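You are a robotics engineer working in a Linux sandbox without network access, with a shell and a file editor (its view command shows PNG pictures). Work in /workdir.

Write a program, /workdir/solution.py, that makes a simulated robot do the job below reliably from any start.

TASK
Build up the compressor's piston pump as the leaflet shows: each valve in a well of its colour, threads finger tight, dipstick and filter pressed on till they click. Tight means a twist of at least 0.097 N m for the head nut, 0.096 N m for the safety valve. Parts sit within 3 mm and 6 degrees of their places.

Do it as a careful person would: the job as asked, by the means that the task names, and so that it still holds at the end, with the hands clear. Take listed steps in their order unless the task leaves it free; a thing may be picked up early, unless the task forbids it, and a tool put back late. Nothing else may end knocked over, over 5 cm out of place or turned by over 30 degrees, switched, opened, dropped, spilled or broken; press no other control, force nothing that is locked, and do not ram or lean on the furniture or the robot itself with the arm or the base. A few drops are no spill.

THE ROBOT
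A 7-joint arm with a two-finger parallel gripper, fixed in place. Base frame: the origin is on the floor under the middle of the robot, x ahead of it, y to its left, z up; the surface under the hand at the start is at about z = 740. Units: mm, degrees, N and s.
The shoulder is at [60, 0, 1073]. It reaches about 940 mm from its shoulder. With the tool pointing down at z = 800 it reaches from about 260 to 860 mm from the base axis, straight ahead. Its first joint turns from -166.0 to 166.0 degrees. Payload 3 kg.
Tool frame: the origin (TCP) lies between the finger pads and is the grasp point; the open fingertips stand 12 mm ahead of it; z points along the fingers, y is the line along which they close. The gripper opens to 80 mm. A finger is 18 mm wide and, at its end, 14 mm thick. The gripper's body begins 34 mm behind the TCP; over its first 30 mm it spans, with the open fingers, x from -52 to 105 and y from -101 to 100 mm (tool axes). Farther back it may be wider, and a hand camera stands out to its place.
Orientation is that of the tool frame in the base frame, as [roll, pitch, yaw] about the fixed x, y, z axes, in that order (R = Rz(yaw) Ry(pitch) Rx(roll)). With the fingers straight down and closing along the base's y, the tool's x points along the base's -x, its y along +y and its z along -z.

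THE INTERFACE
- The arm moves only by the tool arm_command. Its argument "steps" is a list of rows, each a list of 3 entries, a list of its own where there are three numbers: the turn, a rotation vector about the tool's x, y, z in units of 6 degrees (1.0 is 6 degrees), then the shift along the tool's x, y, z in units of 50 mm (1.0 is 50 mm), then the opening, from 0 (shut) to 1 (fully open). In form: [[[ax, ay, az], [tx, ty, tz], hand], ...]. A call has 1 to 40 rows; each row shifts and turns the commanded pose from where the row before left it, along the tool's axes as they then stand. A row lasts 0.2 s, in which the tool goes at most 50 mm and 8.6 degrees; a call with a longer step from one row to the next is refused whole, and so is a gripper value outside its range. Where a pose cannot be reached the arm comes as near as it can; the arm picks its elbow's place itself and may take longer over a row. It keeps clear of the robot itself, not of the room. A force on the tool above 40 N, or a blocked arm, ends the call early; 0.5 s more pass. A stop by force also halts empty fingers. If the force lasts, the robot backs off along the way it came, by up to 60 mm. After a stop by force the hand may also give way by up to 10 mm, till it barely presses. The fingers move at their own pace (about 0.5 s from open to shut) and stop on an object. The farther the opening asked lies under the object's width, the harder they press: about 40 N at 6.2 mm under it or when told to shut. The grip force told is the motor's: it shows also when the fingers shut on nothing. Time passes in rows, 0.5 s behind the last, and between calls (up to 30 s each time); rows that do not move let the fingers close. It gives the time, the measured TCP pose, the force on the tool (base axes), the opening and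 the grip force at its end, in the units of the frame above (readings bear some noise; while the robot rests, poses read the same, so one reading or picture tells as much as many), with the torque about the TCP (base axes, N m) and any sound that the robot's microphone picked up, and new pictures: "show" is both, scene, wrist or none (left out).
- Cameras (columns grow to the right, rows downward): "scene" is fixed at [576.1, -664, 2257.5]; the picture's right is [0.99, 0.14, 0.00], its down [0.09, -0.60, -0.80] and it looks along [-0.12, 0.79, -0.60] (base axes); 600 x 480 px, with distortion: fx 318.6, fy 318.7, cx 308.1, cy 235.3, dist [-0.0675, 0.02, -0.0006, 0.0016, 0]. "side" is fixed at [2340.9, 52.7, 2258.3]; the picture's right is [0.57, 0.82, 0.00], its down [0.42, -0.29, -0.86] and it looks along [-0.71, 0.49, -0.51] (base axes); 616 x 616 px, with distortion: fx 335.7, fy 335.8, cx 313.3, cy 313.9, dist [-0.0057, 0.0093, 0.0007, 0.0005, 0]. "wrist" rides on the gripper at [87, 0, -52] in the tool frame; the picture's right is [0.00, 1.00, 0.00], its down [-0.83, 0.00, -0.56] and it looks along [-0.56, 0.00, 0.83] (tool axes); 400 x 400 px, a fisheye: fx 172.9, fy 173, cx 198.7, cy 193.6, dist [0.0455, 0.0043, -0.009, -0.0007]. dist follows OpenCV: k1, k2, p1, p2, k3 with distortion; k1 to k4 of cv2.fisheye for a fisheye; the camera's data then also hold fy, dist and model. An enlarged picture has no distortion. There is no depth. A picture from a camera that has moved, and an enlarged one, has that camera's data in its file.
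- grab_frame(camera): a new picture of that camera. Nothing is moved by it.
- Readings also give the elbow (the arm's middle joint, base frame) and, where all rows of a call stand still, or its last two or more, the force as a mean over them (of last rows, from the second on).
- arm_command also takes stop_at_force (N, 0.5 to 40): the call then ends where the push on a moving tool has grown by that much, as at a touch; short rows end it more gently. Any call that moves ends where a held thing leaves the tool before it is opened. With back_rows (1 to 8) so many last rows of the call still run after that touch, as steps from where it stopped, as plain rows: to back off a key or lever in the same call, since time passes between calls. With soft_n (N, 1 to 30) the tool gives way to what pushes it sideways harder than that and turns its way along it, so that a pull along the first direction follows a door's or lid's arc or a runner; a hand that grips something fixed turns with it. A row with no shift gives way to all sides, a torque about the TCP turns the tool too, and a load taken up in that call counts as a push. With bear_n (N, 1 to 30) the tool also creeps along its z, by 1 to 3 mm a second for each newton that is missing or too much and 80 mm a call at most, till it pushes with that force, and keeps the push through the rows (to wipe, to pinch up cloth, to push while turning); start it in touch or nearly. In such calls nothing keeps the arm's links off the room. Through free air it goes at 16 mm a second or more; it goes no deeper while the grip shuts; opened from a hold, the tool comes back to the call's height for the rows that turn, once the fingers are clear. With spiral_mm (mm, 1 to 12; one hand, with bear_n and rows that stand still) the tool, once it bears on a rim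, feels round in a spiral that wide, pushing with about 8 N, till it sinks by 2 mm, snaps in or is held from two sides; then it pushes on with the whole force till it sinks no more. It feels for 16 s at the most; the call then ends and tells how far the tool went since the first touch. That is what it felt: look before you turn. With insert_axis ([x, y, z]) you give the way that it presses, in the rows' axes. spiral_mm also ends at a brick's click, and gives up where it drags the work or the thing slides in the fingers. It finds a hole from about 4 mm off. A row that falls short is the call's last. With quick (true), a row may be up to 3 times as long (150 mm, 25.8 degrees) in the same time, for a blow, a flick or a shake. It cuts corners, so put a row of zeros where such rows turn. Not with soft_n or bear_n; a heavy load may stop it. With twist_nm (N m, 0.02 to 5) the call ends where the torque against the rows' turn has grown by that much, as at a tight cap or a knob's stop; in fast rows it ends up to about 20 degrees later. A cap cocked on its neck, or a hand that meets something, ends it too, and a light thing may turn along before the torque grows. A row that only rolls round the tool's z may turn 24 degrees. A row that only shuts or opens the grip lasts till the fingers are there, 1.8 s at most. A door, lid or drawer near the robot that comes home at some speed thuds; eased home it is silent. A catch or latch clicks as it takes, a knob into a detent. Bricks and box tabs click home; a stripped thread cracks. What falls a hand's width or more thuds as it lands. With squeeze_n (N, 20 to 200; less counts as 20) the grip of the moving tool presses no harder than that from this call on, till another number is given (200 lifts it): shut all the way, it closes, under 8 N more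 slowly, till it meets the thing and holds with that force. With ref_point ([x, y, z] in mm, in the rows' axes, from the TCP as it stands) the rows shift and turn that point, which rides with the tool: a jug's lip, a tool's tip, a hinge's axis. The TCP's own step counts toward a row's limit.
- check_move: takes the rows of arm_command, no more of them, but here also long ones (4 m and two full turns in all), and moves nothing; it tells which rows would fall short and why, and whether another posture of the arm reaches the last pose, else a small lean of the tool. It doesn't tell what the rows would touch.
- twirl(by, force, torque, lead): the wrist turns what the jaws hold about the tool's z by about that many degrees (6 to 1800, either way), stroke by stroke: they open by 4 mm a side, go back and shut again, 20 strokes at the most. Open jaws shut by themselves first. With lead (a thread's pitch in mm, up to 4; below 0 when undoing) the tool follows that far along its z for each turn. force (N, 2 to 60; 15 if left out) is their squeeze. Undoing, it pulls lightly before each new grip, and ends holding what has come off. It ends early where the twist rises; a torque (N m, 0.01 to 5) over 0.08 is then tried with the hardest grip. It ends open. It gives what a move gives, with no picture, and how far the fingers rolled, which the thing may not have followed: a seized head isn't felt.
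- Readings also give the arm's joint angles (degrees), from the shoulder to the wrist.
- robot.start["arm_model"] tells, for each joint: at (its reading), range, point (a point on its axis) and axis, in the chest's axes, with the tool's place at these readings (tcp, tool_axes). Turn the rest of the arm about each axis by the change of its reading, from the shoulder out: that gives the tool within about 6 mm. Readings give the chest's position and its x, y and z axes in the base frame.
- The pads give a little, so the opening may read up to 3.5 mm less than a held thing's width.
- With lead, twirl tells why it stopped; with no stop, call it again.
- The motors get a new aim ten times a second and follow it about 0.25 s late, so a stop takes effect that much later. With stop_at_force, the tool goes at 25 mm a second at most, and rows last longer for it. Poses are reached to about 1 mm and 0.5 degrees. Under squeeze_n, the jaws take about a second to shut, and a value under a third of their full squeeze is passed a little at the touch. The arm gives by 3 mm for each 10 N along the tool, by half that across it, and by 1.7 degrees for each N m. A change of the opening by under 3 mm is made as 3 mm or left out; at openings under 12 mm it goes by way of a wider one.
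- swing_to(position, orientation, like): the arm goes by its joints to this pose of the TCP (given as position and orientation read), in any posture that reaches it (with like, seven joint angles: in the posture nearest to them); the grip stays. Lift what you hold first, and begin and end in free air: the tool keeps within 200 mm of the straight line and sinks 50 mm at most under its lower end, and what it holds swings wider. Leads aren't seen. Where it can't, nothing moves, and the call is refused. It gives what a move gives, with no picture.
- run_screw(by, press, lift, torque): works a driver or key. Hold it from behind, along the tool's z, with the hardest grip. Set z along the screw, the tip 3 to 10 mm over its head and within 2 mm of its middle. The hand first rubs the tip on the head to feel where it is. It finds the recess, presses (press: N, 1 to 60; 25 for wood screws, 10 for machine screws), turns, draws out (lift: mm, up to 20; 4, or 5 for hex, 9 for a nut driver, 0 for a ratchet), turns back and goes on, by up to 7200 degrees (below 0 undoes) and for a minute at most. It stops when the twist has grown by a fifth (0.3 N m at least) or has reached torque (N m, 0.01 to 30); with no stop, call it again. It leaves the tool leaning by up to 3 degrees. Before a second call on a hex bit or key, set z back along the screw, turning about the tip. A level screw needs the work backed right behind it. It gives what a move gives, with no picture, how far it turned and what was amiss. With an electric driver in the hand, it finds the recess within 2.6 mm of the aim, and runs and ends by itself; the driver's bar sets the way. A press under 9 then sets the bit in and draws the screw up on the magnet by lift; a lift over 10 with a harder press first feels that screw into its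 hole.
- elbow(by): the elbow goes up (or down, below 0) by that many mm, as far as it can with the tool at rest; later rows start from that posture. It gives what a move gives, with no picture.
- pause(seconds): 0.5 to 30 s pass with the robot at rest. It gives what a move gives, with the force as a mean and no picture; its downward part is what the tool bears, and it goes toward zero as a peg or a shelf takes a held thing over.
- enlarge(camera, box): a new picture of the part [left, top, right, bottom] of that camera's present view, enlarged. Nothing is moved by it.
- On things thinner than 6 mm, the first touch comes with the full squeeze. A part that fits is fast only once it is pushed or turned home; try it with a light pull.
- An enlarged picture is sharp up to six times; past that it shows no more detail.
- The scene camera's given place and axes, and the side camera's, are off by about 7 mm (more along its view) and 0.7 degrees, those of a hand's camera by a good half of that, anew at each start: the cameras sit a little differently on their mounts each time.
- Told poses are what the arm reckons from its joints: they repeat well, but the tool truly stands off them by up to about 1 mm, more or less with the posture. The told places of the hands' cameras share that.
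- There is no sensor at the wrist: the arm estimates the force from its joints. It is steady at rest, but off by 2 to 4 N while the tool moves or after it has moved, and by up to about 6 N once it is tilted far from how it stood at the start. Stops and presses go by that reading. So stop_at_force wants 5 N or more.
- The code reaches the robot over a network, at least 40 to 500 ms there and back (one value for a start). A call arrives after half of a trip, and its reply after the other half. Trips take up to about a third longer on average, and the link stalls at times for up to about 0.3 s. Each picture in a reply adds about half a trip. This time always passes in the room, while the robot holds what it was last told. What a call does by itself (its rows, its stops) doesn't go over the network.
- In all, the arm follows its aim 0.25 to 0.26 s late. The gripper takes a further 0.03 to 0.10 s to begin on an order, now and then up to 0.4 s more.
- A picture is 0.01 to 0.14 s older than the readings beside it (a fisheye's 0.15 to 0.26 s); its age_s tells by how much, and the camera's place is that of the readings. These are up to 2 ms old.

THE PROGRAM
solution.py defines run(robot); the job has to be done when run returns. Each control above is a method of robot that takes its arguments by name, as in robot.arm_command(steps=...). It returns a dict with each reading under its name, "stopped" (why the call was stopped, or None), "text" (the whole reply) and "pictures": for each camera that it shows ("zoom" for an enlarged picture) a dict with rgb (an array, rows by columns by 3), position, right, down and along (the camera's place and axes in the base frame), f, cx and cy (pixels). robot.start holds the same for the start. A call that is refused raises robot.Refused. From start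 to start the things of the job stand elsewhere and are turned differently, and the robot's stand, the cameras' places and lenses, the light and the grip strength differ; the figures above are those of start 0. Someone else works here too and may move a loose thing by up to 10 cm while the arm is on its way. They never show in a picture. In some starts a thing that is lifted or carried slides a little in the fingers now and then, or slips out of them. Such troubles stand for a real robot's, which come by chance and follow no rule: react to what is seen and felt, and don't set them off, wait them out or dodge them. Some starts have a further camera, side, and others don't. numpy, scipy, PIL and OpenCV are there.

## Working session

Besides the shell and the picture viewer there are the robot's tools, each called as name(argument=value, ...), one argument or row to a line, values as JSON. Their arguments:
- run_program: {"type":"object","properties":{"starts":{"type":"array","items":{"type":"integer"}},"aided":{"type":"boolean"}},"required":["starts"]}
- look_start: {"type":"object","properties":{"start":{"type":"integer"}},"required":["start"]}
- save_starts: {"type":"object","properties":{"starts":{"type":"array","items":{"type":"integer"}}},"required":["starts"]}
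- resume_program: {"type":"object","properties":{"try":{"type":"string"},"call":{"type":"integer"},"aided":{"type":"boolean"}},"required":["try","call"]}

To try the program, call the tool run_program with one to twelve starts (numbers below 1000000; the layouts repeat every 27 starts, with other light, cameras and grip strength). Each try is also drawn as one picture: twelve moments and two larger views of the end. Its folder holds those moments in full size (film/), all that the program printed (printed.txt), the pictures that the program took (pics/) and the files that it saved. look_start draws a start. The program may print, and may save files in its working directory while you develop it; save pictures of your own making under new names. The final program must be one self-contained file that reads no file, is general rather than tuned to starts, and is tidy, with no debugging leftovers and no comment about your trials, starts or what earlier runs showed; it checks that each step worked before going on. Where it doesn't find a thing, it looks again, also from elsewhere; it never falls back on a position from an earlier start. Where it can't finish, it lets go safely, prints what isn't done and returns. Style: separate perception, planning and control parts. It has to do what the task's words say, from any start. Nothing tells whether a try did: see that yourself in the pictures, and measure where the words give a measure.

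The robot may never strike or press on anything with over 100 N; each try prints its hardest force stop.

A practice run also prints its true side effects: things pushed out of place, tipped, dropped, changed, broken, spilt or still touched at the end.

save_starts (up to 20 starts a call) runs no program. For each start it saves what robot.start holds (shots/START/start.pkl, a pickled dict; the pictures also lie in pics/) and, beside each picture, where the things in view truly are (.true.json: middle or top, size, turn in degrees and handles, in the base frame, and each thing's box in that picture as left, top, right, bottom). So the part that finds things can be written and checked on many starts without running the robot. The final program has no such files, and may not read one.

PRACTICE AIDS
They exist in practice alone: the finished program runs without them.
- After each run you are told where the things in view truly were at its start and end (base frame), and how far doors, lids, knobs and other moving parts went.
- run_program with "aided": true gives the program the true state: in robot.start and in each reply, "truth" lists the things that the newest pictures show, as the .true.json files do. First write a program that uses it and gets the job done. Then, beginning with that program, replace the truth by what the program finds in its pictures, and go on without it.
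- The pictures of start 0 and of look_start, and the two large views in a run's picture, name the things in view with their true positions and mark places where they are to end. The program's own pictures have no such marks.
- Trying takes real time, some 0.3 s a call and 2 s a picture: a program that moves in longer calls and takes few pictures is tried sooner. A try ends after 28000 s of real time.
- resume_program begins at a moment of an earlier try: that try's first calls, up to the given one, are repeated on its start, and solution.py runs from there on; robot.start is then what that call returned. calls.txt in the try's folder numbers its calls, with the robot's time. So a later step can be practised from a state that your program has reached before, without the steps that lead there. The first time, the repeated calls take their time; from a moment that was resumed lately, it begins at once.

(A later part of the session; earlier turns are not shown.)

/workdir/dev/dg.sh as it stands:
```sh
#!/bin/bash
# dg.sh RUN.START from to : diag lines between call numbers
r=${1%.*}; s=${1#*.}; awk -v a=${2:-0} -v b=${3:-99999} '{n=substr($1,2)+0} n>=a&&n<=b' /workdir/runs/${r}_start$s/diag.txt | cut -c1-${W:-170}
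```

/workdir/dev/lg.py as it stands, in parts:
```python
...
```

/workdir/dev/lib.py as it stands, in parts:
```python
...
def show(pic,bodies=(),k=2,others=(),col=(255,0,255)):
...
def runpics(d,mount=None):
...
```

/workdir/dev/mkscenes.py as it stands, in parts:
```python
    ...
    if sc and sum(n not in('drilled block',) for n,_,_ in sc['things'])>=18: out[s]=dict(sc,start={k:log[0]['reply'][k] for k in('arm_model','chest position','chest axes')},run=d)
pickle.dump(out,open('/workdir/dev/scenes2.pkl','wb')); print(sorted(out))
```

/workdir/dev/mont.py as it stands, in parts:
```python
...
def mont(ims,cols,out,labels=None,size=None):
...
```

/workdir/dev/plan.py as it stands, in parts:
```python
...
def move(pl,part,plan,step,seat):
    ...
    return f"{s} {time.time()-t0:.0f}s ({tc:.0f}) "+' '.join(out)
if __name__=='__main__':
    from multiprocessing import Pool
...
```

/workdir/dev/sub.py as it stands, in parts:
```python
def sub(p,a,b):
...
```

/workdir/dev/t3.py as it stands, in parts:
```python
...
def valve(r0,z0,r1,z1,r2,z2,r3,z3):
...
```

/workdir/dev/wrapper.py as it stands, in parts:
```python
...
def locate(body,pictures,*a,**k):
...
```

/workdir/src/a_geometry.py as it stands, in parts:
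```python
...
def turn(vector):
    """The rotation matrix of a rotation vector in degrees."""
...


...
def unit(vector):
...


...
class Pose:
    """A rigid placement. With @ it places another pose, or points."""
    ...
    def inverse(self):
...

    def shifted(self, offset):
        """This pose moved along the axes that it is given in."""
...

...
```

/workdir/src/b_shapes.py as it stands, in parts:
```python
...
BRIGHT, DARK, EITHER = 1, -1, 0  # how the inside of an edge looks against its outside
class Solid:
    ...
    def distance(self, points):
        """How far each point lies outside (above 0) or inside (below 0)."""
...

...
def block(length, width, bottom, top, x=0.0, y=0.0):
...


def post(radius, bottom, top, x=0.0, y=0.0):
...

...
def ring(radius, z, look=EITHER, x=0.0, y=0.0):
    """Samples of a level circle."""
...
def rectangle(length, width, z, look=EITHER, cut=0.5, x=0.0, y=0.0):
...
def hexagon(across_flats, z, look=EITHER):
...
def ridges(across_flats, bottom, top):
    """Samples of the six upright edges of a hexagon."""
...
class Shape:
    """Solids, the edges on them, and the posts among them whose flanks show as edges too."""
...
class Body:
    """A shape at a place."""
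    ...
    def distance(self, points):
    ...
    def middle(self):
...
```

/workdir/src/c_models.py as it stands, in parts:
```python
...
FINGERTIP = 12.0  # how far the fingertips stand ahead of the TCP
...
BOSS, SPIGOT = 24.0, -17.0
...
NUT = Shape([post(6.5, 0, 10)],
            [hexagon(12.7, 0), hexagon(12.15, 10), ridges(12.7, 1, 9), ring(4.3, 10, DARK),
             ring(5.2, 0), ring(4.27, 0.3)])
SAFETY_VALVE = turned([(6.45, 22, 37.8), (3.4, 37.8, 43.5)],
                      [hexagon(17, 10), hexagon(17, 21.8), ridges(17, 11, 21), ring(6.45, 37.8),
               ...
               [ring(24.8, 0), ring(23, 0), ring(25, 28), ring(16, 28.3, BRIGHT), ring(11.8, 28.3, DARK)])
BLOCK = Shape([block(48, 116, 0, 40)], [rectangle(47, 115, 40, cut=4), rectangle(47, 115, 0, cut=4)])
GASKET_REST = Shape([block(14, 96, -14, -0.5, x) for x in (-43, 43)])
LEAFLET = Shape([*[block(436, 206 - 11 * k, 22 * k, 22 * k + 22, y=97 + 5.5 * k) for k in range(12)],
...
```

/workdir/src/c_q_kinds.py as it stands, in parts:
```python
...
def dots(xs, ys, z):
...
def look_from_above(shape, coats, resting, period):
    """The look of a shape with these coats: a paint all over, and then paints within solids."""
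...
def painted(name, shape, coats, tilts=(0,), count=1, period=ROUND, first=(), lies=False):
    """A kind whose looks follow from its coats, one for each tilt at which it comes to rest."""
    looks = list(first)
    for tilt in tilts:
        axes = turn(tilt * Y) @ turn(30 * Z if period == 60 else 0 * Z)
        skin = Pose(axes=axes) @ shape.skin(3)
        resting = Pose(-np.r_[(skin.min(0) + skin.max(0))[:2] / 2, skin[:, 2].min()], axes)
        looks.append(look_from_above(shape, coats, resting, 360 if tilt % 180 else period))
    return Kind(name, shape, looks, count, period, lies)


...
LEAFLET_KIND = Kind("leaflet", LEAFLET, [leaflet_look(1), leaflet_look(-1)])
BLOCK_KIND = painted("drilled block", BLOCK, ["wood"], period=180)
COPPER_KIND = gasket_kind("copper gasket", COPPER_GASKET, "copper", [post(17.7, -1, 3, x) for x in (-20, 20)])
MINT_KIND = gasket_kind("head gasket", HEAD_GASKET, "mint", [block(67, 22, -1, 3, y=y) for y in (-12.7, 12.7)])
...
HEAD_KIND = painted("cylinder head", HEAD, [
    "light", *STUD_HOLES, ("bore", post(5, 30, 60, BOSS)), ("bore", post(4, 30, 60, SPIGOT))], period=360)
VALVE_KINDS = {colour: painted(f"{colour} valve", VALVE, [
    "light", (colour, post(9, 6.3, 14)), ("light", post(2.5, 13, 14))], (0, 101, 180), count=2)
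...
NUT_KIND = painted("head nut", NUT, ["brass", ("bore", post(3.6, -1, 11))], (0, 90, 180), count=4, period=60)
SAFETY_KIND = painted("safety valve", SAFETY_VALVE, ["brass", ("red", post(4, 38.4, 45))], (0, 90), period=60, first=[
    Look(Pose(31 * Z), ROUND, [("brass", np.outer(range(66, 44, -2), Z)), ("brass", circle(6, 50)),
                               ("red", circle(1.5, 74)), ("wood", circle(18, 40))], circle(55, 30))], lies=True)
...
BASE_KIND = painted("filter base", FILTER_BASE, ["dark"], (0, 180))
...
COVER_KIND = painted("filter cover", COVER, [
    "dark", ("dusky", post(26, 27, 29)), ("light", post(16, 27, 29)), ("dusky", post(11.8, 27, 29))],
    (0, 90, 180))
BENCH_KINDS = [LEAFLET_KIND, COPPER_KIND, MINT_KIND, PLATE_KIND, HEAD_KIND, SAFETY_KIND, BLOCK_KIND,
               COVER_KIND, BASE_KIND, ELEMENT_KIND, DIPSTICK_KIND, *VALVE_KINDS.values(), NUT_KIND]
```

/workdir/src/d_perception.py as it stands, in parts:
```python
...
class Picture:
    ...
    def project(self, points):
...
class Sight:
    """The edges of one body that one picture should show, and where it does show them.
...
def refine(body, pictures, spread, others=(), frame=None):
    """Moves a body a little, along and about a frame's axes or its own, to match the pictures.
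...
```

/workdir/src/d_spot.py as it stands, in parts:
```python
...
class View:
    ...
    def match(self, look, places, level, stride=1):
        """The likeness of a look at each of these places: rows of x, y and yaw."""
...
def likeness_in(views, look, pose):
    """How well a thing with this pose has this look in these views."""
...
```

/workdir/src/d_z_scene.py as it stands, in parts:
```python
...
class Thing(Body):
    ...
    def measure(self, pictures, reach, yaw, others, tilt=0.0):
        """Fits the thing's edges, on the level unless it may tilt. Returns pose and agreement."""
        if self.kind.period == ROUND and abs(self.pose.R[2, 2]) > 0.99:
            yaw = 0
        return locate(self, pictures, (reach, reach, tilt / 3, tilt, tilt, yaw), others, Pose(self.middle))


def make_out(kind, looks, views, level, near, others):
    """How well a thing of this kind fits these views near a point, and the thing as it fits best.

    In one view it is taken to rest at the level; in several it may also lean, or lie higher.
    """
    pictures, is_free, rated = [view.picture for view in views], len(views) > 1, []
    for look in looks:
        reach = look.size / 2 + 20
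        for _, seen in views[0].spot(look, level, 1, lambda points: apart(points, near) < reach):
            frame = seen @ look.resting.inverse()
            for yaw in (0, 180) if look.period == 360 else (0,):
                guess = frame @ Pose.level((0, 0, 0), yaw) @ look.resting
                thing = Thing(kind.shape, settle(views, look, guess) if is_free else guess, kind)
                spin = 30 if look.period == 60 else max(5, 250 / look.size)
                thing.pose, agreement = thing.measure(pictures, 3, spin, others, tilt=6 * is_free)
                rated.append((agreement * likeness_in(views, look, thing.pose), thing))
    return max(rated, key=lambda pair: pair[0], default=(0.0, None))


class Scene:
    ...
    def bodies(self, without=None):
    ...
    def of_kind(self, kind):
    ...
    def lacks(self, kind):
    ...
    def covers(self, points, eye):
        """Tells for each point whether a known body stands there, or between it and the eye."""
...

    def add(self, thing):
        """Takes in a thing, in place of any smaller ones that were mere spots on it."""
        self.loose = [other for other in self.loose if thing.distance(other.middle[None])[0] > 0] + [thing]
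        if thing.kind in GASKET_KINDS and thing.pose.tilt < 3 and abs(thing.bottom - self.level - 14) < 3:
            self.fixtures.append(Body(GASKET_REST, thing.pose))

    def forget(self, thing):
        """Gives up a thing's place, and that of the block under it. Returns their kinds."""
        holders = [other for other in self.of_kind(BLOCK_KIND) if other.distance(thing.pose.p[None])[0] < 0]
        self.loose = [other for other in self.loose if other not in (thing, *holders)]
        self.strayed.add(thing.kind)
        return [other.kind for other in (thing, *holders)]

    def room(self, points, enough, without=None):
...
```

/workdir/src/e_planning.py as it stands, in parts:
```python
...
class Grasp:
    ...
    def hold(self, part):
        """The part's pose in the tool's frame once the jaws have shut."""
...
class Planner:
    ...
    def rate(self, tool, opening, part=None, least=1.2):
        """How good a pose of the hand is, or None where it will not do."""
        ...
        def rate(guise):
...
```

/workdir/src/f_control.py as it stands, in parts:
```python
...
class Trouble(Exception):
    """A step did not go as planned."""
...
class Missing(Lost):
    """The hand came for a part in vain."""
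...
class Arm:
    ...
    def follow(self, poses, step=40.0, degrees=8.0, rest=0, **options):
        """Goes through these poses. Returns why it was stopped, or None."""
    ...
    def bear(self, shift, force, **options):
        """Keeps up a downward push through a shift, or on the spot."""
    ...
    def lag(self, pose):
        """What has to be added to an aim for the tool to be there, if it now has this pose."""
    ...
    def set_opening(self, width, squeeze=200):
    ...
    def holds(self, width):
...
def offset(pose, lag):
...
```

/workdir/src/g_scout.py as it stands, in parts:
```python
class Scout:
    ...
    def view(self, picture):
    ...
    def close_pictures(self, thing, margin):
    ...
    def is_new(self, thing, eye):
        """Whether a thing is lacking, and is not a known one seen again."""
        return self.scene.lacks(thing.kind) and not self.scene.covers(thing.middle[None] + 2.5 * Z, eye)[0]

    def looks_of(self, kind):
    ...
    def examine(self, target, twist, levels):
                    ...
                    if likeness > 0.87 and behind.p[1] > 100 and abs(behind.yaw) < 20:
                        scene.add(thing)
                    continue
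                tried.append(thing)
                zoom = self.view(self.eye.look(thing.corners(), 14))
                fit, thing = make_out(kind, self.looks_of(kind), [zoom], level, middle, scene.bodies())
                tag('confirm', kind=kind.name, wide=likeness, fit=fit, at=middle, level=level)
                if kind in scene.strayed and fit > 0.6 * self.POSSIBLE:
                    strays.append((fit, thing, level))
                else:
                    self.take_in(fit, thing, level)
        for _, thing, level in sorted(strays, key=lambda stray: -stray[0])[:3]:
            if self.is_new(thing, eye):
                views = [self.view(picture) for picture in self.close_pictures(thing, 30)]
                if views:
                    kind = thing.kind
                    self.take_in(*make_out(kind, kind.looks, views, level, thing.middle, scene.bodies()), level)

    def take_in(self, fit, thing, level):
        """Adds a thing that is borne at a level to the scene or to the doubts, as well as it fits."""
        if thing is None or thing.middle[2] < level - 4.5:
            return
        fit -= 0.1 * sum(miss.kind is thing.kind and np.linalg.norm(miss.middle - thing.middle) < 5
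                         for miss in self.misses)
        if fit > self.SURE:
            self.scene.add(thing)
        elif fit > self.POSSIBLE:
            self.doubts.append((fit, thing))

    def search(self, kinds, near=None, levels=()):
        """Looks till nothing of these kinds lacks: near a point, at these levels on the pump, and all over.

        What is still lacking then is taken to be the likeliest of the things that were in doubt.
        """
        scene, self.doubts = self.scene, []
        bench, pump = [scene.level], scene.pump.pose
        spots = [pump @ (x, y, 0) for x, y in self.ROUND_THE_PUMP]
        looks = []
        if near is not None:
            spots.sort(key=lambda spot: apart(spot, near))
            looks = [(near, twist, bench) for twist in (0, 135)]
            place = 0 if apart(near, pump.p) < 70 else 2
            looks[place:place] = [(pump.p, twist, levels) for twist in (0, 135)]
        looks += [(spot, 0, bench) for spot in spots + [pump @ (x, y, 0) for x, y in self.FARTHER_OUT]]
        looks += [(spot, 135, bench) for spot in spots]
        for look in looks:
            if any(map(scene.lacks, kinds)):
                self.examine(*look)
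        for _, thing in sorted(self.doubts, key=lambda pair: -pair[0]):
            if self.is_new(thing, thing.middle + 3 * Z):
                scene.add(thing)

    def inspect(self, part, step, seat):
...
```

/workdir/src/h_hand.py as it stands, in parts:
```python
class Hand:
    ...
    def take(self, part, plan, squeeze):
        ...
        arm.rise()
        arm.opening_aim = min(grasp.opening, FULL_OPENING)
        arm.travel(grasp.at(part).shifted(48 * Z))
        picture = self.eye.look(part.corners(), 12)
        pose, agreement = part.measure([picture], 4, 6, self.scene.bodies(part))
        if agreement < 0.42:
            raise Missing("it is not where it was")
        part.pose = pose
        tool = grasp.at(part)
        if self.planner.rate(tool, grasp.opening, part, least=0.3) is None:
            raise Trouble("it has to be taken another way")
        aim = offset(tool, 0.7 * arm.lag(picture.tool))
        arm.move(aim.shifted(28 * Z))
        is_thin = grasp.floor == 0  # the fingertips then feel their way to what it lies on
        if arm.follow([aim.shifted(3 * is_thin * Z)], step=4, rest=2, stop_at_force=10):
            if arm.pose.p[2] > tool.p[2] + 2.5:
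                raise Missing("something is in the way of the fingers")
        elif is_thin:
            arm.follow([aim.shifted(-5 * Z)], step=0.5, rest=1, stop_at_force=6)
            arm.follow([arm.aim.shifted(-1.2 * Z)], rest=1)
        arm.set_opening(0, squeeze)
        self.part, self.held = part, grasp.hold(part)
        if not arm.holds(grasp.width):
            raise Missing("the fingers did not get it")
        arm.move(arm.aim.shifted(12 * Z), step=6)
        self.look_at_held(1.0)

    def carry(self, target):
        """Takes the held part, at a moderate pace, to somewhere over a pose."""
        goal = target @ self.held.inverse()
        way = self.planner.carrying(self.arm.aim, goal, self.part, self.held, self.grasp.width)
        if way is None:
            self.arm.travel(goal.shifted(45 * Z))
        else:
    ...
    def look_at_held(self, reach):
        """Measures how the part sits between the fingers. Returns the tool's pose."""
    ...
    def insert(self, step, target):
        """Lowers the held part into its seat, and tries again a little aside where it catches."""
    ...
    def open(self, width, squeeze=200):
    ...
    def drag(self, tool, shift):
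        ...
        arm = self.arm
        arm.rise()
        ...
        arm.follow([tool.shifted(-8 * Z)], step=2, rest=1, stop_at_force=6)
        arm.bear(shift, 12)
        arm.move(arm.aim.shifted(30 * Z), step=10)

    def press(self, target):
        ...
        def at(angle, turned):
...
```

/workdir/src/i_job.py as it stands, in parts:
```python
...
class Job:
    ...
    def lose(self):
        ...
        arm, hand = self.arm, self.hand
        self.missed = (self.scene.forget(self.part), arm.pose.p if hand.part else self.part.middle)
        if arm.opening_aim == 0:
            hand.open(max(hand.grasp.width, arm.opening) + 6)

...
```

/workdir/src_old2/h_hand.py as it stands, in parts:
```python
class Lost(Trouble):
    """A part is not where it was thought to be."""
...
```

```bash
cd /workdir && for s in 9 10 11 12 15; do echo == $s; cat runs/040_start$s/printed.txt | uniq -c | cut -c1-150| head -30; done; python - <<'E'
import sys; sys.path.insert(0,'dev')
import pickle,glob
for d in sorted(glob.glob('runs/040_start*')):
    log=pickle.load(open(d+'/log.pkl','rb'))
    print(d,[n for n,e in enumerate(log) if '40 N' in ((e.get('reply') or {}).get('stopped') or '') or 'block' in ((e.get('reply') or {}).get('stopped') or '')],[n for n,e in enumerate(log) if 'refused' in e], len(log), log[-1].get('reply',{}).get('clock'))
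E
```

```text
== 9
      1 The red valve: it has slid too far in the fingers.
      1 cpu 76 s, 694 calls
== 10
      1 The filter base: it is not where it was.
      1 The blue valve: it slipped out of the fingers.
      1 The cylinder head: it slipped out of the fingers.
      1 Stopped: no cylinder head was found.
      1 Not done: cylinder head, head nut, head nut, head nut, head nut, safety valve, filter base, filter element, filter cover
      1 cpu 114 s, 514 calls
== 11
      1 The valve plate: it slipped out of the fingers.
      4 The head gasket: it slipped out of the fingers.
      1 cpu 88 s, 766 calls
== 12
      1 The filter base: it is not where it was.
      1 The dipstick: it slipped out of the fingers.
      1 cpu 96 s, 718 calls
== 15
      1 cpu 61 s, 627 calls
runs/040_start10 [] [] 515 None
runs/040_start11 [] [] 767 1429.8
runs/040_start12 [268] [] 719 1442.6
runs/040_start13 [] [] 923 None
runs/040_start14 [] [] 788 1228.4
runs/040_start15 [] [117] 628 1311.2
runs/040_start6 [] [] 260 None
runs/040_start7 [547] [] 713 None
runs/040_start8 [] [] 1542 2610.4
runs/040_start9 [] [] 695 1440.8
```

```bash
cd /workdir && W=150 dev/dg.sh 040.12 255 280 | grep -v "doubt"; python dev/lg.py 040.12 262 272; W=150 dev/dg.sh 040.11 250 400 | grep -v "doubt\|seen\|way"| head -60; python dev/lg.py 040.15 115 119
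```

```text
[258 416s]       held [-1.1 -0.   1.   0.2 -0.5  0.3] 0.91 lag [ 0.5  0.2 -0.7] F [1. 0. 1.] 
[258 416s]     took ag 0.91 off [3.6 1.  0. ] op 15.8
[258 416s]     way (27, [31, 36, 36, 90, 144, 162, 162, 162, 162]) cpu 0.4
[259 424s]     carried; q [53.9, 20.6, 7.4, 117.4, -4.2, 42.5, -40.5]
[260 424s]     host off=[-0.3  -0.12  0.37] agreement=0.84
[262 426s]       held [-1.2 -0.1  1.1 -0.  -0.4  0. ] 0.87 lag [ 0.9 -0.1 -0.5] F [0. 0. 2.] 
[264 428s]       held [-1.2 -0.1  1.  -0.3 -0.4 -0.2] 0.86 lag [ 1.  -0.4  0. ] F [-0. -0.  1.] 
[267 432s]       held [ 0.1 -0.4  0.3 -1.1 -1.5 -0.6] 0.81 lag [ 1.1 -0.5 -0.9] F [-1. -0.  4.] 
[267 432s]     in at [ 1.5 -0.1 -0.1 -1.1 -1.1 -0.6]
[270 436s]     inspect off=[-0.4   0.27 -0.02  0.29] agreement=0.99
[270 436s] RED VALVE direct r 670 lean 0 [ 0.   0.  19.5] roll 0 skew 0 rake 0 floor 1.5 cpu 0
[279 451s]       held [-0.8  0.1  1.4  0.9 -0.6 -0.7] 0.92 lag [-0.3 -0.4  0.3] F [ 0. -1. -0.] 
[279 451s]     took ag 0.92 off [1.9 1.1 0. ] op 15.8
[279 451s]     way (42, [32, 54, 54, 49, 49, 49, 49, 49, 89, 147, 167, 167, 167, 167]) cpu 0.6
262 enlarge
263 arm_c 4 427.6 [347.3, 519.3, 885.8] [180   0 -75] [0 0 1] 0.19 op 15.8 26.8  
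264 enlarge
265 arm_c 9 430.6 [347.6, 519.1, 877.7] [180   0 -75] [0 0 1] 0.04 op 15.8 27.6  
266 arm_c 4 432.1 [347.6, 519.3, 876.8] [180   0 -75] [-1  0  4] 0.15 op 15.8 27.4  
267 enlarge
268 arm_c 3 433.7 [347.5, 519.0, 876.8] [180   0 -74] [ 0 -1  0] 0.2 op 20.8 0.2  stopped in row 2: the force on the tool passed its
269 arm_c 7 436.3 [347.6, 518.7, 930.6] [180   0 -74] [0 0 1] 0.21 op 20.8 0.1  
270 enlarge
271 arm_c 5 438.9 [347.2, 519.5, 1034.7] [180   0 -74] [-1  2  2] 0.3 op 20.8 0.1  
272 swing 0 441.0 [-45.3, 661.9, 1035.4] [-180    0  -30] [0 0 1] 0.18 op 20.8 0.0  
[250 368s]       held [-1.  -0.1  1.6 -0.1 -0.4 -0.6] 0.91 lag [ 1.6 -0.5 -0.3] F [-0.  2. -0.] 
[250 368s]     took ag 0.91 off [2.4 0.6 0. ] op 15.7
[251 375s]     carried; q [46.3, 18.5, -0.2, 115.9, 0.3, 46.1, -35.9]
[252 375s]     host off=[ 0.48 -0.01  0.2 ] agreement=0.94
[254 378s]       held [-0.9  0.   1.4  0.5 -0.3  0.1] 0.87 lag [0.1 0.  0.3] F [1. 1. 1.] 
[256 379s]       held [-1.   0.   1.4  0.2 -0.2 -0.3] 0.84 lag [-0.6  0.2  0.1] F [0. 0. 2.] 
[258 382s]       held [-1.  -0.1  1.4 -0.3 -0.3 -0.3] 0.81 lag [-0.5 -0.   0.1] F [ 0. -0.  1.] stopped in r
[259 385s]     bear (8,) {'spiral_mm': 2} [ 0.2 -1.2 -0.2] stopped in row 5: it sank and bears again, or is held from two sides; the commanded pose is
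[260 385s]       held [-0.8 -0.   1.4 -0.1 -0.5  0.6] 0.87 lag [-0.8  0.1 -0.1] F [ 0. -1. -0.] stopped in r
[260 385s]     in at [-0.5  0.   0.4 -0.1 -0.3  0.6]
[263 389s]     inspect off=[0.54 0.2  0.21 0.11] agreement=0.97
[263 389s] HEAD GASKET direct r 572 lean 0 [0. 0. 7.] roll 0 skew 0 rake 0 floor -6.0 cpu 0
[272 403s]       held [-0.1  0.1 -0.1 -0.1 -0.5 -0.3] 0.88 lag [ 0.9 -0.7 -0.2] F [ 2. -0.  0.] 
[272 403s]     took ag 0.88 off [-0.9  0.7  0. ] op 55.4
[273 405s]    !! carry Lost('it slipped out of the fingers')
[274 407s]    lost at [276. 484. 784.] pump frame [-198. -112.  -68.]
[286 427s]   stray head gasket 0.83 [264.7 504.2 754.8] tilt 8 ('true', [264.0, 504.0, 754.0], 7)
[286 427s] searched; lacks [] cpu 3
[286 427s] HEAD GASKET direct r 544 lean 10 [-20.   0.   7.] roll 0 skew 0 rake 0 floor -6.0 cpu 0
[295 444s]       held [ 0.1 -0.1 -0.2  0.  -0.1 -0.7] 0.86 lag [-1.  -0.6  0.6] F [-0. -0.  0.] 
[295 444s]     took ag 0.86 off [-0.3  0.1  0. ] op 55.4
[296 448s]    !! carry Lost('it slipped out of the fingers')
[297 449s]    lost at [314. 404. 785.] pump frame [-115. -142.  -67.]
[310 470s]   stray head gasket 0.77 [312.7 423.3 741.4] tilt 0 ('true', [312.0, 423.0, 741.0], 0)
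[310 470s] searched; lacks [] cpu 3
[310 470s] HEAD GASKET direct r 493 lean 33 [-8.  0.  0.] roll 0 skew 0 rake 0 floor 0.0 cpu 0
[321 490s]       held [  0.4   0.1 -15.3  -0.    0.2  -0.1] 1.00 lag [-0.7  0.7 -0.1] F [-0. -0. -0.] 
[321 490s]     took ag 1.00 off [ 0.5  0.2 -0. ] op 55.0
[322 493s]    !! carry Lost('it slipped out of the fingers')
[323 494s]    lost at [330. 384. 773.] pump frame [ -89. -145.  -79.]
[336 514s]   stray head gasket 0.81 [326.4 396.5 741. ] tilt 0 ('true', [326.0, 396.0, 741.0], 0)
[336 514s] searched; lacks [] cpu 4
[336 514s] HEAD GASKET direct r 478 lean 33 [-8.  0.  0.] roll 0 skew 0 rake 0 floor 0.0 cpu 0
[347 535s]       held [ -0.9   0.1 -15.3   0.    0.5  -0.2] 1.00 lag [-0.   0.  -0.2] F [1. 0. 0.] 
[347 535s]     took ag 1.00 off [ 0.4  0.4 -0. ] op 55.0
[348 537s]    !! carry Lost('it slipped out of the fingers')
[349 538s]    lost at [338. 369. 783.] pump frame [ -73. -150.  -69.]
[362 559s]   stray head gasket 0.81 [328.3 389.8 741.3] tilt 0 ('true', [328.0, 390.0, 741.0], 0)
[362 559s] searched; lacks [] cpu 4
[362 559s] HEAD GASKET direct r 473 lean 33 [-8.  0.  0.] roll 0 skew 0 rake 0 floor 0.0 cpu 0
[373 579s]       held [ -0.2   0.1 -15.3  -0.1   0.3  -0.1] 1.00 lag [-0.3 -0.5  0.3] F [0. 1. 2.] 
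[373 579s]     took ag 1.00 off [ 0.3  0.4 -0. ] op 55.0
[374 586s]     carried; q [57.2, 23.3, -4.6, 109.5, -37.5, 58.5, -59.0]
[376 587s]       held [ -0.    0.1 -15.3  -0.3   0.6  -0.1] 0.89 lag [-0.8 -1.3 -0.3] F [ 0. -1.  1.] 
[378 589s]       held [ -0.    0.1 -15.4  -0.1   0.7  -0. ] 0.88 lag [-0.9 -0.9  0.4] F [ 1. -0.  0.] 
[381 595s]       held [ -0.1   0.2 -15.5  -0.5  -0.4   0. ] 0.90 lag [-0.9 -0.7 -0.3] F [-1.  0.  2.] 
[381 595s]     in at [-0.1 -0.4  8.2 -0.2 -0.8  0.1]
[384 599s]     inspect off=[ 0.35 -0.43  0.02  0.2 ] agreement=0.96
[384 599s] CYLINDER HEAD direct r 783 lean 0 [ 0.  0. 25.] roll 0 skew 0 rake 0 floor 1.5 cpu 0
[393 612s]       held [ 0.3 -0.   0.5  0.2 -0.1  0.1] 0.78 lag [-0.6  0.3 -0. ] F [-1. -0. -4.] 
[393 612s]     took ag 0.78 off [1.2 0.5 0. ] op 56.0
[394 621s]     carried; q [59.8, 19.8, -16.5, 112.8, 7.5, 48.7, 84.1]
[396 622s]       held [ 0.3 -0.1  0.4  0.2 -0.1  0.1] 0.76 lag [-0.6 -0.7 -0.1] F [-1.  0. -4.] 
[398 624s]       held [ 0.3 -0.   0.4  0.3 -0.1  0.1] 0.74 lag [-0.6 -0.9 -0.2] F [ 0.  1. -2.] 
115 enlarge
116 arm_c 7 182.8 [569.5, 283.6, 1035.9] [-10 -89 -20] [ 3  3 -3] 0.23 op 23.8 0.1  
117 swing_to REFUSED it found no way there; nothing moved
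118 swing 0 186.6 [513.9, 252.8, 1085.4] [ 180    0 -106] [0 0 1] -0.16 op 23.8 0.0  
119 swing 0 188.0 [479.5, 307.5, 1085.1] [-180    0  -99] [-1 -1  2] 0.0 op 23.8 0.0  
```

```bash
cd /workdir && cat > dev/n3.py <<'E'
from lib import *
class Nut(Shape):
    def edges_from(self, eye):
        if eye[2] > 5: return self.edges
        aside = np.clip(DEPTH*eye[:2] / max(1.0, 1 - eye[2]), -2, 2)
        return np.vstack([hexagon(12.7, 10), hexagon(12.15, 0), ridges(12.7, 1, 9), ring(5.2, 0), ring(4.3, 0, DARK, *aside)])
DEPTH=float(sys.argv[1])
N=Nut([post(6.5,0,10)],[hexagon(12.7,0),hexagon(12.15,10),ridges(12.7,1,9),ring(4.3,10,DARK)])
def one(r):
    P,log=runpics(r); res=[]
    for p in P:
        F=[f for f in log[p.n].get('fits',[]) if f[0]==['NUT']]
        if not F: continue
        f=max(F,key=lambda f:f[3]); po=Pose(*f[2]); d=np.linalg.norm(po.p-p.camera.p)
        if d>260 or f[3]<.45 or (po.p[2]>870 and 10<po.tilt<170): continue
        if r!='040.7' and d<120 and p.n%3: continue
        a=[locate(Body(N,q),[p],(1,1,1,3,3,3),frame=Pose(q@(0,0,5)))[1] for q in (po,po@Pose(10*Z,turn(180*X)))]
        res.append((r,p.n,int(d),round(po.tilt),round(float(f[3]),2),*[round(float(x),2) for x in a]))
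    return res
if __name__=='__main__':
    from multiprocessing import Pool
    R=sum(Pool(2).map(one,['040.7','040.9','040.11','040.12','040.13','040.15']),[])
    print(len(R),np.percentile([r[5]-r[6] for r in R if r[3]<20 and r[0]!='040.7'],[0,5,25,50]))
    for r in R:
        if r[5]-r[6]<.1 or r[3]>20: print(r)
E
python dev/n3.py 1.0
```

```text
114 [0.02 0.32 0.38 0.41]
('040.7', 366, 183, 177, 0.68, 0.41, 0.68)
('040.7', 470, 140, 177, 0.67, 0.58, 0.78)
('040.7', 475, 93, 177, 0.55, 0.49, 0.43)
('040.7', 492, 141, 92, 0.53, 0.44, 0.65)
('040.7', 496, 144, 92, 0.5, 0.46, 0.71)
('040.7', 501, 99, 96, 0.53, 0.39, 0.49)
('040.7', 522, 129, 2, 0.61, 0.68, 0.59)
('040.7', 527, 94, 4, 0.63, 0.59, 0.62)
('040.7', 531, 97, 1, 0.63, 0.64, 0.7)
('040.7', 533, 98, 0, 0.61, 0.61, 0.76)
('040.7', 536, 97, 0, 0.65, 0.65, 0.73)
('040.7', 556, 233, 180, 0.78, 0.58, 0.7)
('040.7', 587, 232, 180, 0.76, 0.4, 0.72)
('040.13', 705, 162, 148, 0.73, 0.33, 0.3)
('040.13', 793, 170, 93, 0.74, 0.38, 0.32)
('040.13', 843, 169, 13, 0.68, 0.3, 0.28)
('040.13', 919, 161, 124, 0.64, 0.3, 0.28)
```

```bash
cd /workdir && cat > dev/n4.py <<'E'
import sys; sys.argv=['','1.0']
from n3 import *
P,log=runpics('040.7'); P={p.n:p for p in P}; ims=[]
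for n,flip in((366,0),(470,0),(522,1),(533,1),(475,0),(425,0)):
    p=P[n]; f=max([f for f in log[n]['fits']],key=lambda f:f[3]); po=Pose(*f[2])
    if flip: po=po@Pose(10*Z,turn(180*X))
    po,ag=locate(Body(N,po),[p],(1,1,1,3,3,3),frame=Pose(po@(0,0,5)))
    im=show(p,[Body(N,po)],k=3); c=(p.project(po@(0,0,5))*3).astype(int); r=int(3*10*p.focal/np.linalg.norm(po.p-p.camera.p))
    ims.append(im[max(0,c[1]-r):c[1]+r,max(0,c[0]-r):c[0]+r]); print(n,ag,p.focal/np.linalg.norm(po.p-p.camera.p))
mont(ims,3,'/workdir/view/a.png',size=530)
E
python dev/n4.py
```

```text
366 0.4068965517241379 4.784917434907956
470 0.5793103448275863 7.833397058870852
522 0.5902777777777778 9.950947363215773
533 0.7571428571428571 11.137275676319652
475 0.48611111111111116 10.918390979490647
425 0.868421052631579 9.305471149680354
```

View /workdir/view/a.png

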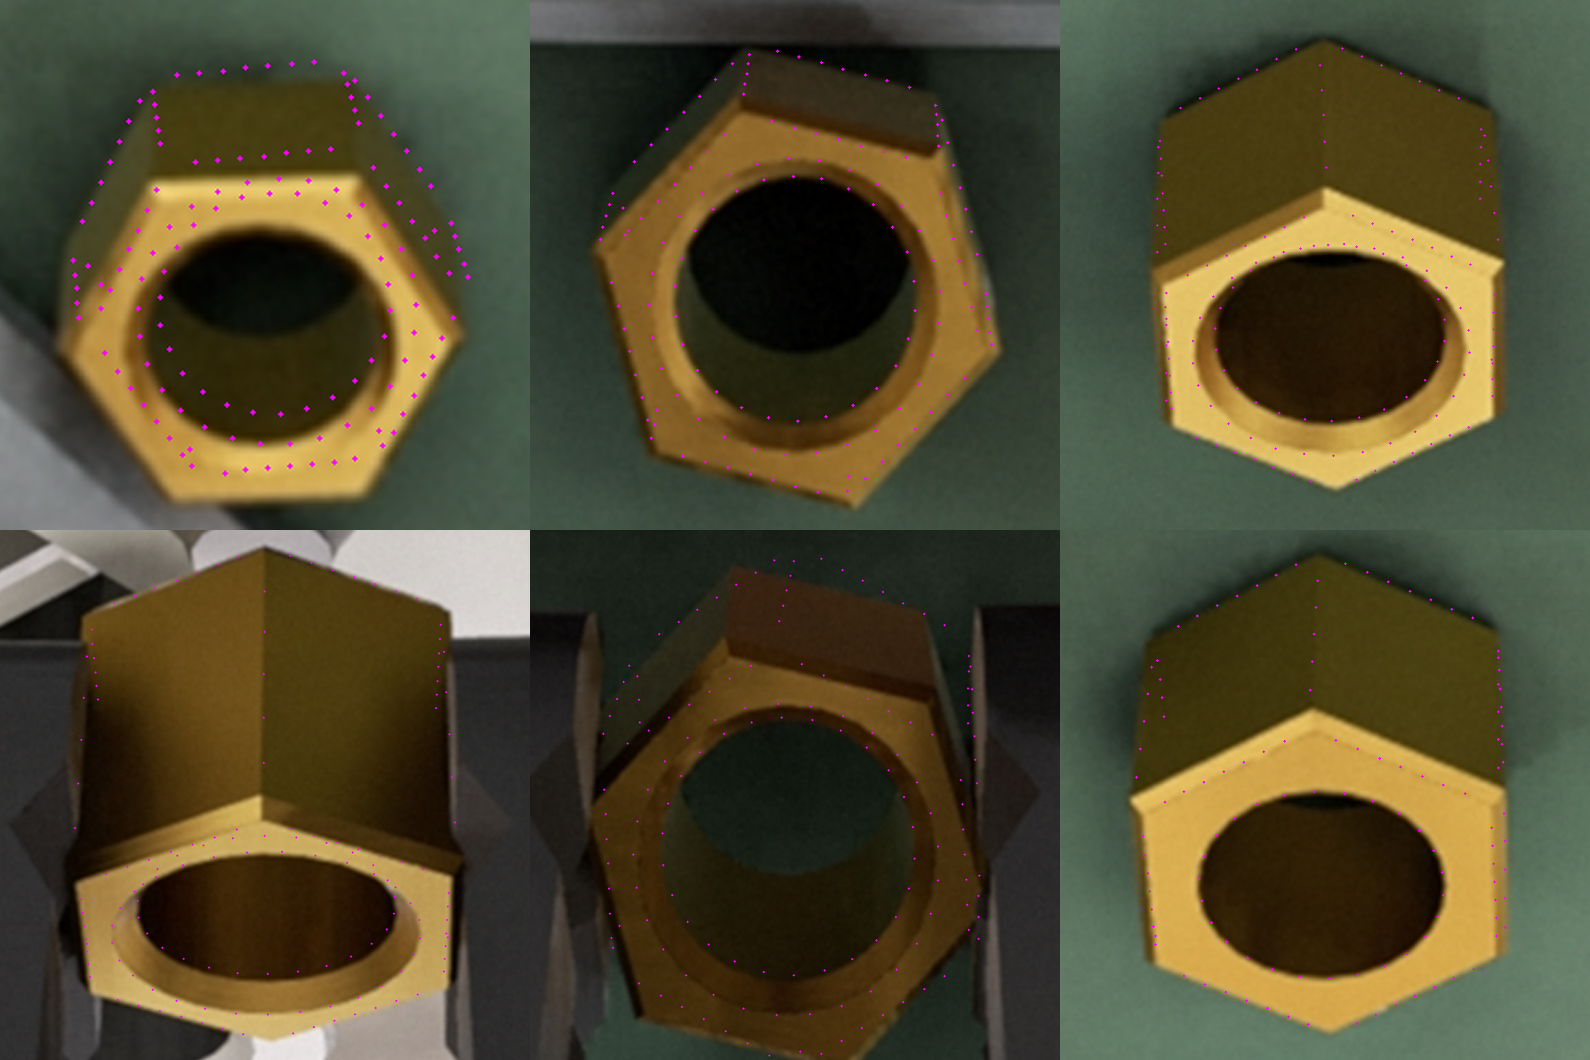

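```bash
cd /workdir && rm -rf src_old4 && cp -r src src_old4 && cat dev/sub.py && cat > /tmp/e1.py <<'E'
import sys; sys.path.insert(0,'/workdir/dev')
from sub import sub
# models
sub('src/c_models.py','''SAFETY_VALVE = turned''','''NUT_OUTSIDE = Shape(NUT.solids, [hexagon(12.15, 0), hexagon(12.15, 10), ridges(12.7, 1, 9)])
COUNTERSINK = Shape(NUT.solids, [ring(5.2, 0)])  # only the nut's underside has it
SAFETY_VALVE = turned''')
sub('src/c_models.py','''BLOCK = Shape([block(48, 116, 0, 40)], [rectangle(47, 115, 40, cut=4), rectangle(47, 115, 0, cut=4)])
''','''BLOCK = Shape([block(48, 116, 0, 40, y=30)], [rectangle(47, 115, z, cut=4, y=30) for z in (0, 40)])
UNSEEN = Shape([post(2, -60, 1)])  # something that a fingertip has met
''')
sub('src/c_q_kinds.py','''        axes = turn(tilt * Y) @ turn(30 * Z if period == 60 else 0 * Z)''','''        axes = turn(tilt * (X if period == 360 else Y)) @ turn(30 * Z if period == 60 else 0 * Z)''')
sub('src/c_q_kinds.py','''BLOCK_KIND = painted("drilled block", BLOCK, ["wood"], period=180)
''','''BLOCK_LOOK = look_from_above(BLOCK, ["wood"], Pose(), 360)
''')
sub('src/c_q_kinds.py','''("bore", post(4, 30, 60, SPIGOT))], period=360)''','''("bore", post(4, 30, 60, SPIGOT))],
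    (0, 90, -90, 127, -127), period=360)''')
sub('src/c_q_kinds.py','''SAFETY_KIND, BLOCK_KIND,
               COVER_KIND, BASE_KIND,''','''SAFETY_KIND, COVER_KIND,
               BASE_KIND,''')
# scene
sub('src/d_z_scene.py','''        return locate(self, pictures, (reach, reach, tilt / 3, tilt, tilt, yaw), others, Pose(self.middle))
''','''        return locate(self, pictures, (reach, reach, tilt / 3, tilt, tilt, yaw), others, Pose(self.middle))

    def check_ends(self, pictures):
        """Turns a nut's pose over if these close pictures show its countersink at the other end."""
        if self.kind is not NUT_KIND:
            return False
        pose = refine(Body(NUT_OUTSIDE, self.pose), pictures, (0.5, 0.5, 0.5, 3, 3, 3))[0]
        over, vote = Pose(10 * Z, turn(180 * X)), 0.0
        for picture, (end, sign) in itertools.product(pictures, ((pose, -1), (pose @ over, 1))):
            sight = Sight(picture, Body(COUNTERSINK, end))
            if len(sight.edges) > 20 and unit(picture.camera.p - end.p) @ end.R[:, 2] < -0.3:
                vote += sign * (sight.scores(picture.camera.inverse() @ end, np.zeros((1, 6)), 0.25)[0] - 0.5)
        if vote > 0.1:
            self.pose = self.pose @ over
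        return vote > 0.1
''')
sub('src/d_z_scene.py','''                rated.append((agreement * likeness_in(views, look, thing.pose), thing))
    return max(rated, key=lambda pair: pair[0], default=(0.0, None))
''','''                if thing.middle[2] > level - 4.5:
                    rated.append((agreement * likeness_in(views, look, thing.pose), thing))
    return max(rated, key=lambda pair: pair[0], default=(0.0, None))


def block_under(valve, view, level):
    """The drilled block in which a safety valve stands, turned as a view shows it."""
    places = dots([valve.pose.p[0]], [valve.pose.p[1]], 0) + np.outer(range(0, 360, 6), Z)
    scores, rated = view.match(BLOCK_LOOK, places, level), []
    for place in places[np.argsort(-scores)[:8]]:
        guess = Body(BLOCK, Pose.level((*place[:2], level), place[2]))
        pose, agreement = refine(guess, [view.picture], (2, 2, 0, 0, 0, 3), [valve])
        rated.append((agreement * likeness_in([view], BLOCK_LOOK, pose), pose))
    return Body(BLOCK, max(rated, key=lambda pair: pair[0])[1])
''')
sub('src/d_z_scene.py','''    def add(self, thing):
        """Takes in a thing, in place of any smaller ones that were mere spots on it."""
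        self.loose = [other for other in self.loose if thing.distance(other.middle[None])[0] > 0] + [thing]
''','''    def knows(self, thing, eye):
        """Whether a known thing of the same kind is in line with this one, as seen from the eye."""
        ray = unit(eye - thing.middle)
        return any(other.kind is thing.kind and np.linalg.norm(np.cross(other.middle - thing.middle, ray)) < 9
                   for other in self.loose + self.fitted)

    def displaced_by(self, thing):
        return [other for other in self.loose if thing.distance(other.middle[None])[0] < 0]

    def add(self, thing):
        """Takes in a thing, in place of any that were mere spots on it or that it has knocked away."""
        for other in self.displaced_by(thing):
            self.loose.remove(other)
            if thing.kind in self.strayed:
                self.strayed.add(other.kind)
        self.loose.append(thing)
''')
sub('src/d_z_scene.py','''        """Gives up a thing's place, and that of the block under it. Returns their kinds."""
        holders = [other for other in self.of_kind(BLOCK_KIND) if other.distance(thing.pose.p[None])[0] < 0]
        self.loose = [other for other in self.loose if other not in (thing, *holders)]
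        self.strayed.add(thing.kind)
        return [other.kind for other in (thing, *holders)]
''','''        self.loose.remove(thing)
        self.strayed.add(thing.kind)

    def replace(self, shape, *bodies):
        """Puts these fixtures in place of those that have this shape."""
        self.fixtures = [body for body in self.fixtures if body.shape is not shape] + list(bodies)
''')
# scout
sub('src/g_scout.py','''        return self.scene.lacks(thing.kind) and not self.scene.covers(thing.middle[None] + 2.5 * Z, eye)[0]
''','''        scene = self.scene
        return (scene.lacks(thing.kind) and not scene.knows(thing, eye)
                and not scene.covers(thing.middle[None] + 2.5 * Z, eye)[0])
''')
sub('src/g_scout.py','''                    strays.append((fit, thing, level))
                else:
                    self.take_in(fit, thing, level)
        for _, thing, level in sorted(strays, key=lambda stray: -stray[0])[:3]:
            if self.is_new(thing, eye):
                views = [self.view(picture) for picture in self.close_pictures(thing, 30)]
                if views:
                    kind = thing.kind
                    self.take_in(*make_out(kind, kind.looks, views, level, thing.middle, scene.bodies()), level)

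    def take_in(self, fit, thing, level):
        """Adds a thing that is borne at a level to the scene or to the doubts, as well as it fits."""
        if thing is None or thing.middle[2] < level - 4.5:
            return
        fit -= 0.1 * sum(miss.kind is thing.kind and np.linalg.norm(miss.middle - thing.middle) < 5
                         for miss in self.misses)
        if fit > self.SURE:
            self.scene.add(thing)
        elif fit > self.POSSIBLE:
            self.doubts.append((fit, thing))
''','''                    strays.append((fit, thing, level))
                else:
                    self.take_in(fit, thing, view)
        for fit, thing, level in sorted(strays, key=lambda stray: -stray[0])[:3]:
            if self.is_new(thing, eye):
                self.take_in(*self.study(fit, thing, level), view)

    def study(self, fit, thing, level):
        """Makes a thing out anew from close by, where the arm can get there."""
        kind, pictures = thing.kind, self.close_pictures(thing, 30)
        if pictures:
            views = [self.view(picture) for picture in pictures]
            fit, thing = make_out(kind, kind.looks, views, level, thing.middle, self.scene.bodies())
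            if thing:
                thing.check_ends(pictures)
        return fit, thing

    def take_in(self, fit, thing, view):
        """Adds a thing that shows in a view to the scene or to the doubts, as well as it fits."""
        scene = self.scene
        if thing is None or scene.knows(thing, thing.middle + Z):
            return
        fit -= 0.1 * sum(miss.kind is thing.kind and np.linalg.norm(miss.middle - thing.middle) < 5
                         for miss in self.misses)
        if fit > self.SURE:
            self.accept(thing, view)
        elif fit > self.POSSIBLE:
            self.doubts.append((fit, thing, view))

    def accept(self, thing, view):
        scene = self.scene
        scene.add(thing)
        if thing.kind is SAFETY_KIND and thing.pose.tilt < 10 and abs(thing.bottom - scene.level - 31) < 8:
            scene.replace(BLOCK, block_under(thing, view, scene.level))
''')
sub('src/g_scout.py','''        for _, thing in sorted(self.doubts, key=lambda pair: -pair[0]):
            if self.is_new(thing, thing.middle + 3 * Z):
                scene.add(thing)
''','''        for _, thing, view in sorted(self.doubts, key=lambda doubt: -doubt[0]):
            if self.is_new(thing, thing.middle + 3 * Z) and not scene.displaced_by(thing):
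                self.accept(thing, view)
''')
sub('src/i_job.py','''        self.missed = (self.scene.forget(self.part), arm.pose.p if hand.part else self.part.middle)
''','''        self.scene.forget(self.part)
        self.missed = ([self.part.kind], arm.pose.p if hand.part else self.part.middle)
''')
# hand
sub('src/h_hand.py','''        tool = grasp.at(part)
        if self.planner.rate(tool, grasp.opening, part, least=0.3) is None:
            raise Trouble("it has to be taken another way")
        aim = offset(tool, 0.7 * arm.lag(picture.tool))
        arm.move(aim.shifted(28 * Z))
        is_thin = grasp.floor == 0  # the fingertips then feel their way to what it lies on
        if arm.follow([aim.shifted(3 * is_thin * Z)], step=4, rest=2, stop_at_force=10):
            if arm.pose.p[2] > tool.p[2] + 2.5:
                raise Missing("something is in the way of the fingers")
        elif is_thin:
            arm.follow([aim.shifted(-5 * Z)], step=0.5, rest=1, stop_at_force=6)
            arm.follow([arm.aim.shifted(-1.2 * Z)], rest=1)
        arm.set_opening(0, squeeze)
        self.part, self.held = part, grasp.hold(part)
        if not arm.holds(grasp.width):
            raise Missing("the fingers did not get it")
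        arm.move(arm.aim.shifted(12 * Z), step=6)
        self.look_at_held(1.0)
''','''        tool = grasp.at(part)
        if part.check_ends([picture]) or self.planner.rate(tool, grasp.opening, part, least=0.3) is None:
            raise Trouble("it has to be taken another way")
        self.reach_for(offset(tool, 0.7 * arm.lag(picture.tool)))
        arm.set_opening(0, squeeze)
        self.part, self.held = part, grasp.hold(part)
        if not arm.holds(grasp.width):
            raise Missing("the fingers did not get it")
        self.scene.replace(UNSEEN)
        arm.move(arm.aim.shifted(12 * Z), step=6)
        self.look_at_held(1.0)

    def reach_for(self, aim):
        """Brings the open fingers down round a part, and notes what they meet on the way."""
        arm = self.arm
        is_thin = self.grasp.floor == 0  # the fingertips then feel their way to what it lies on
        if arm.follow([aim.shifted(35 * Z), aim.shifted(3 * is_thin * Z)], step=4, rest=2, stop_at_force=10):
            if arm.pose.p[2] > aim.p[2] + 2.5:
                tips = arm.pose @ dots([0], np.array([-1, 1]) * (arm.opening / 2 + 7), FINGERTIP)
                self.scene.fixtures += [Body(UNSEEN, Pose(tip)) for tip in tips]
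                raise Lost("something is in the way of the fingers")
        elif is_thin:
            arm.follow([aim.shifted(-5 * Z)], step=0.5, rest=1, stop_at_force=6)
            arm.follow([arm.aim.shifted(-1.2 * Z)], rest=1)
''')
sub('src/h_hand.py','''        arm.bear(shift, 12)
''','''        arm.bear(shift, 12)
        self.scene.replace(UNSEEN)
''')
E
python /tmp/e1.py
```

```text
def sub(p,a,b):
    p='/workdir/'+p; s=open(p).read(); assert s.count(a)==1,(p,a,s.count(a)); open(p,'w').write(s.replace(a,b))
```

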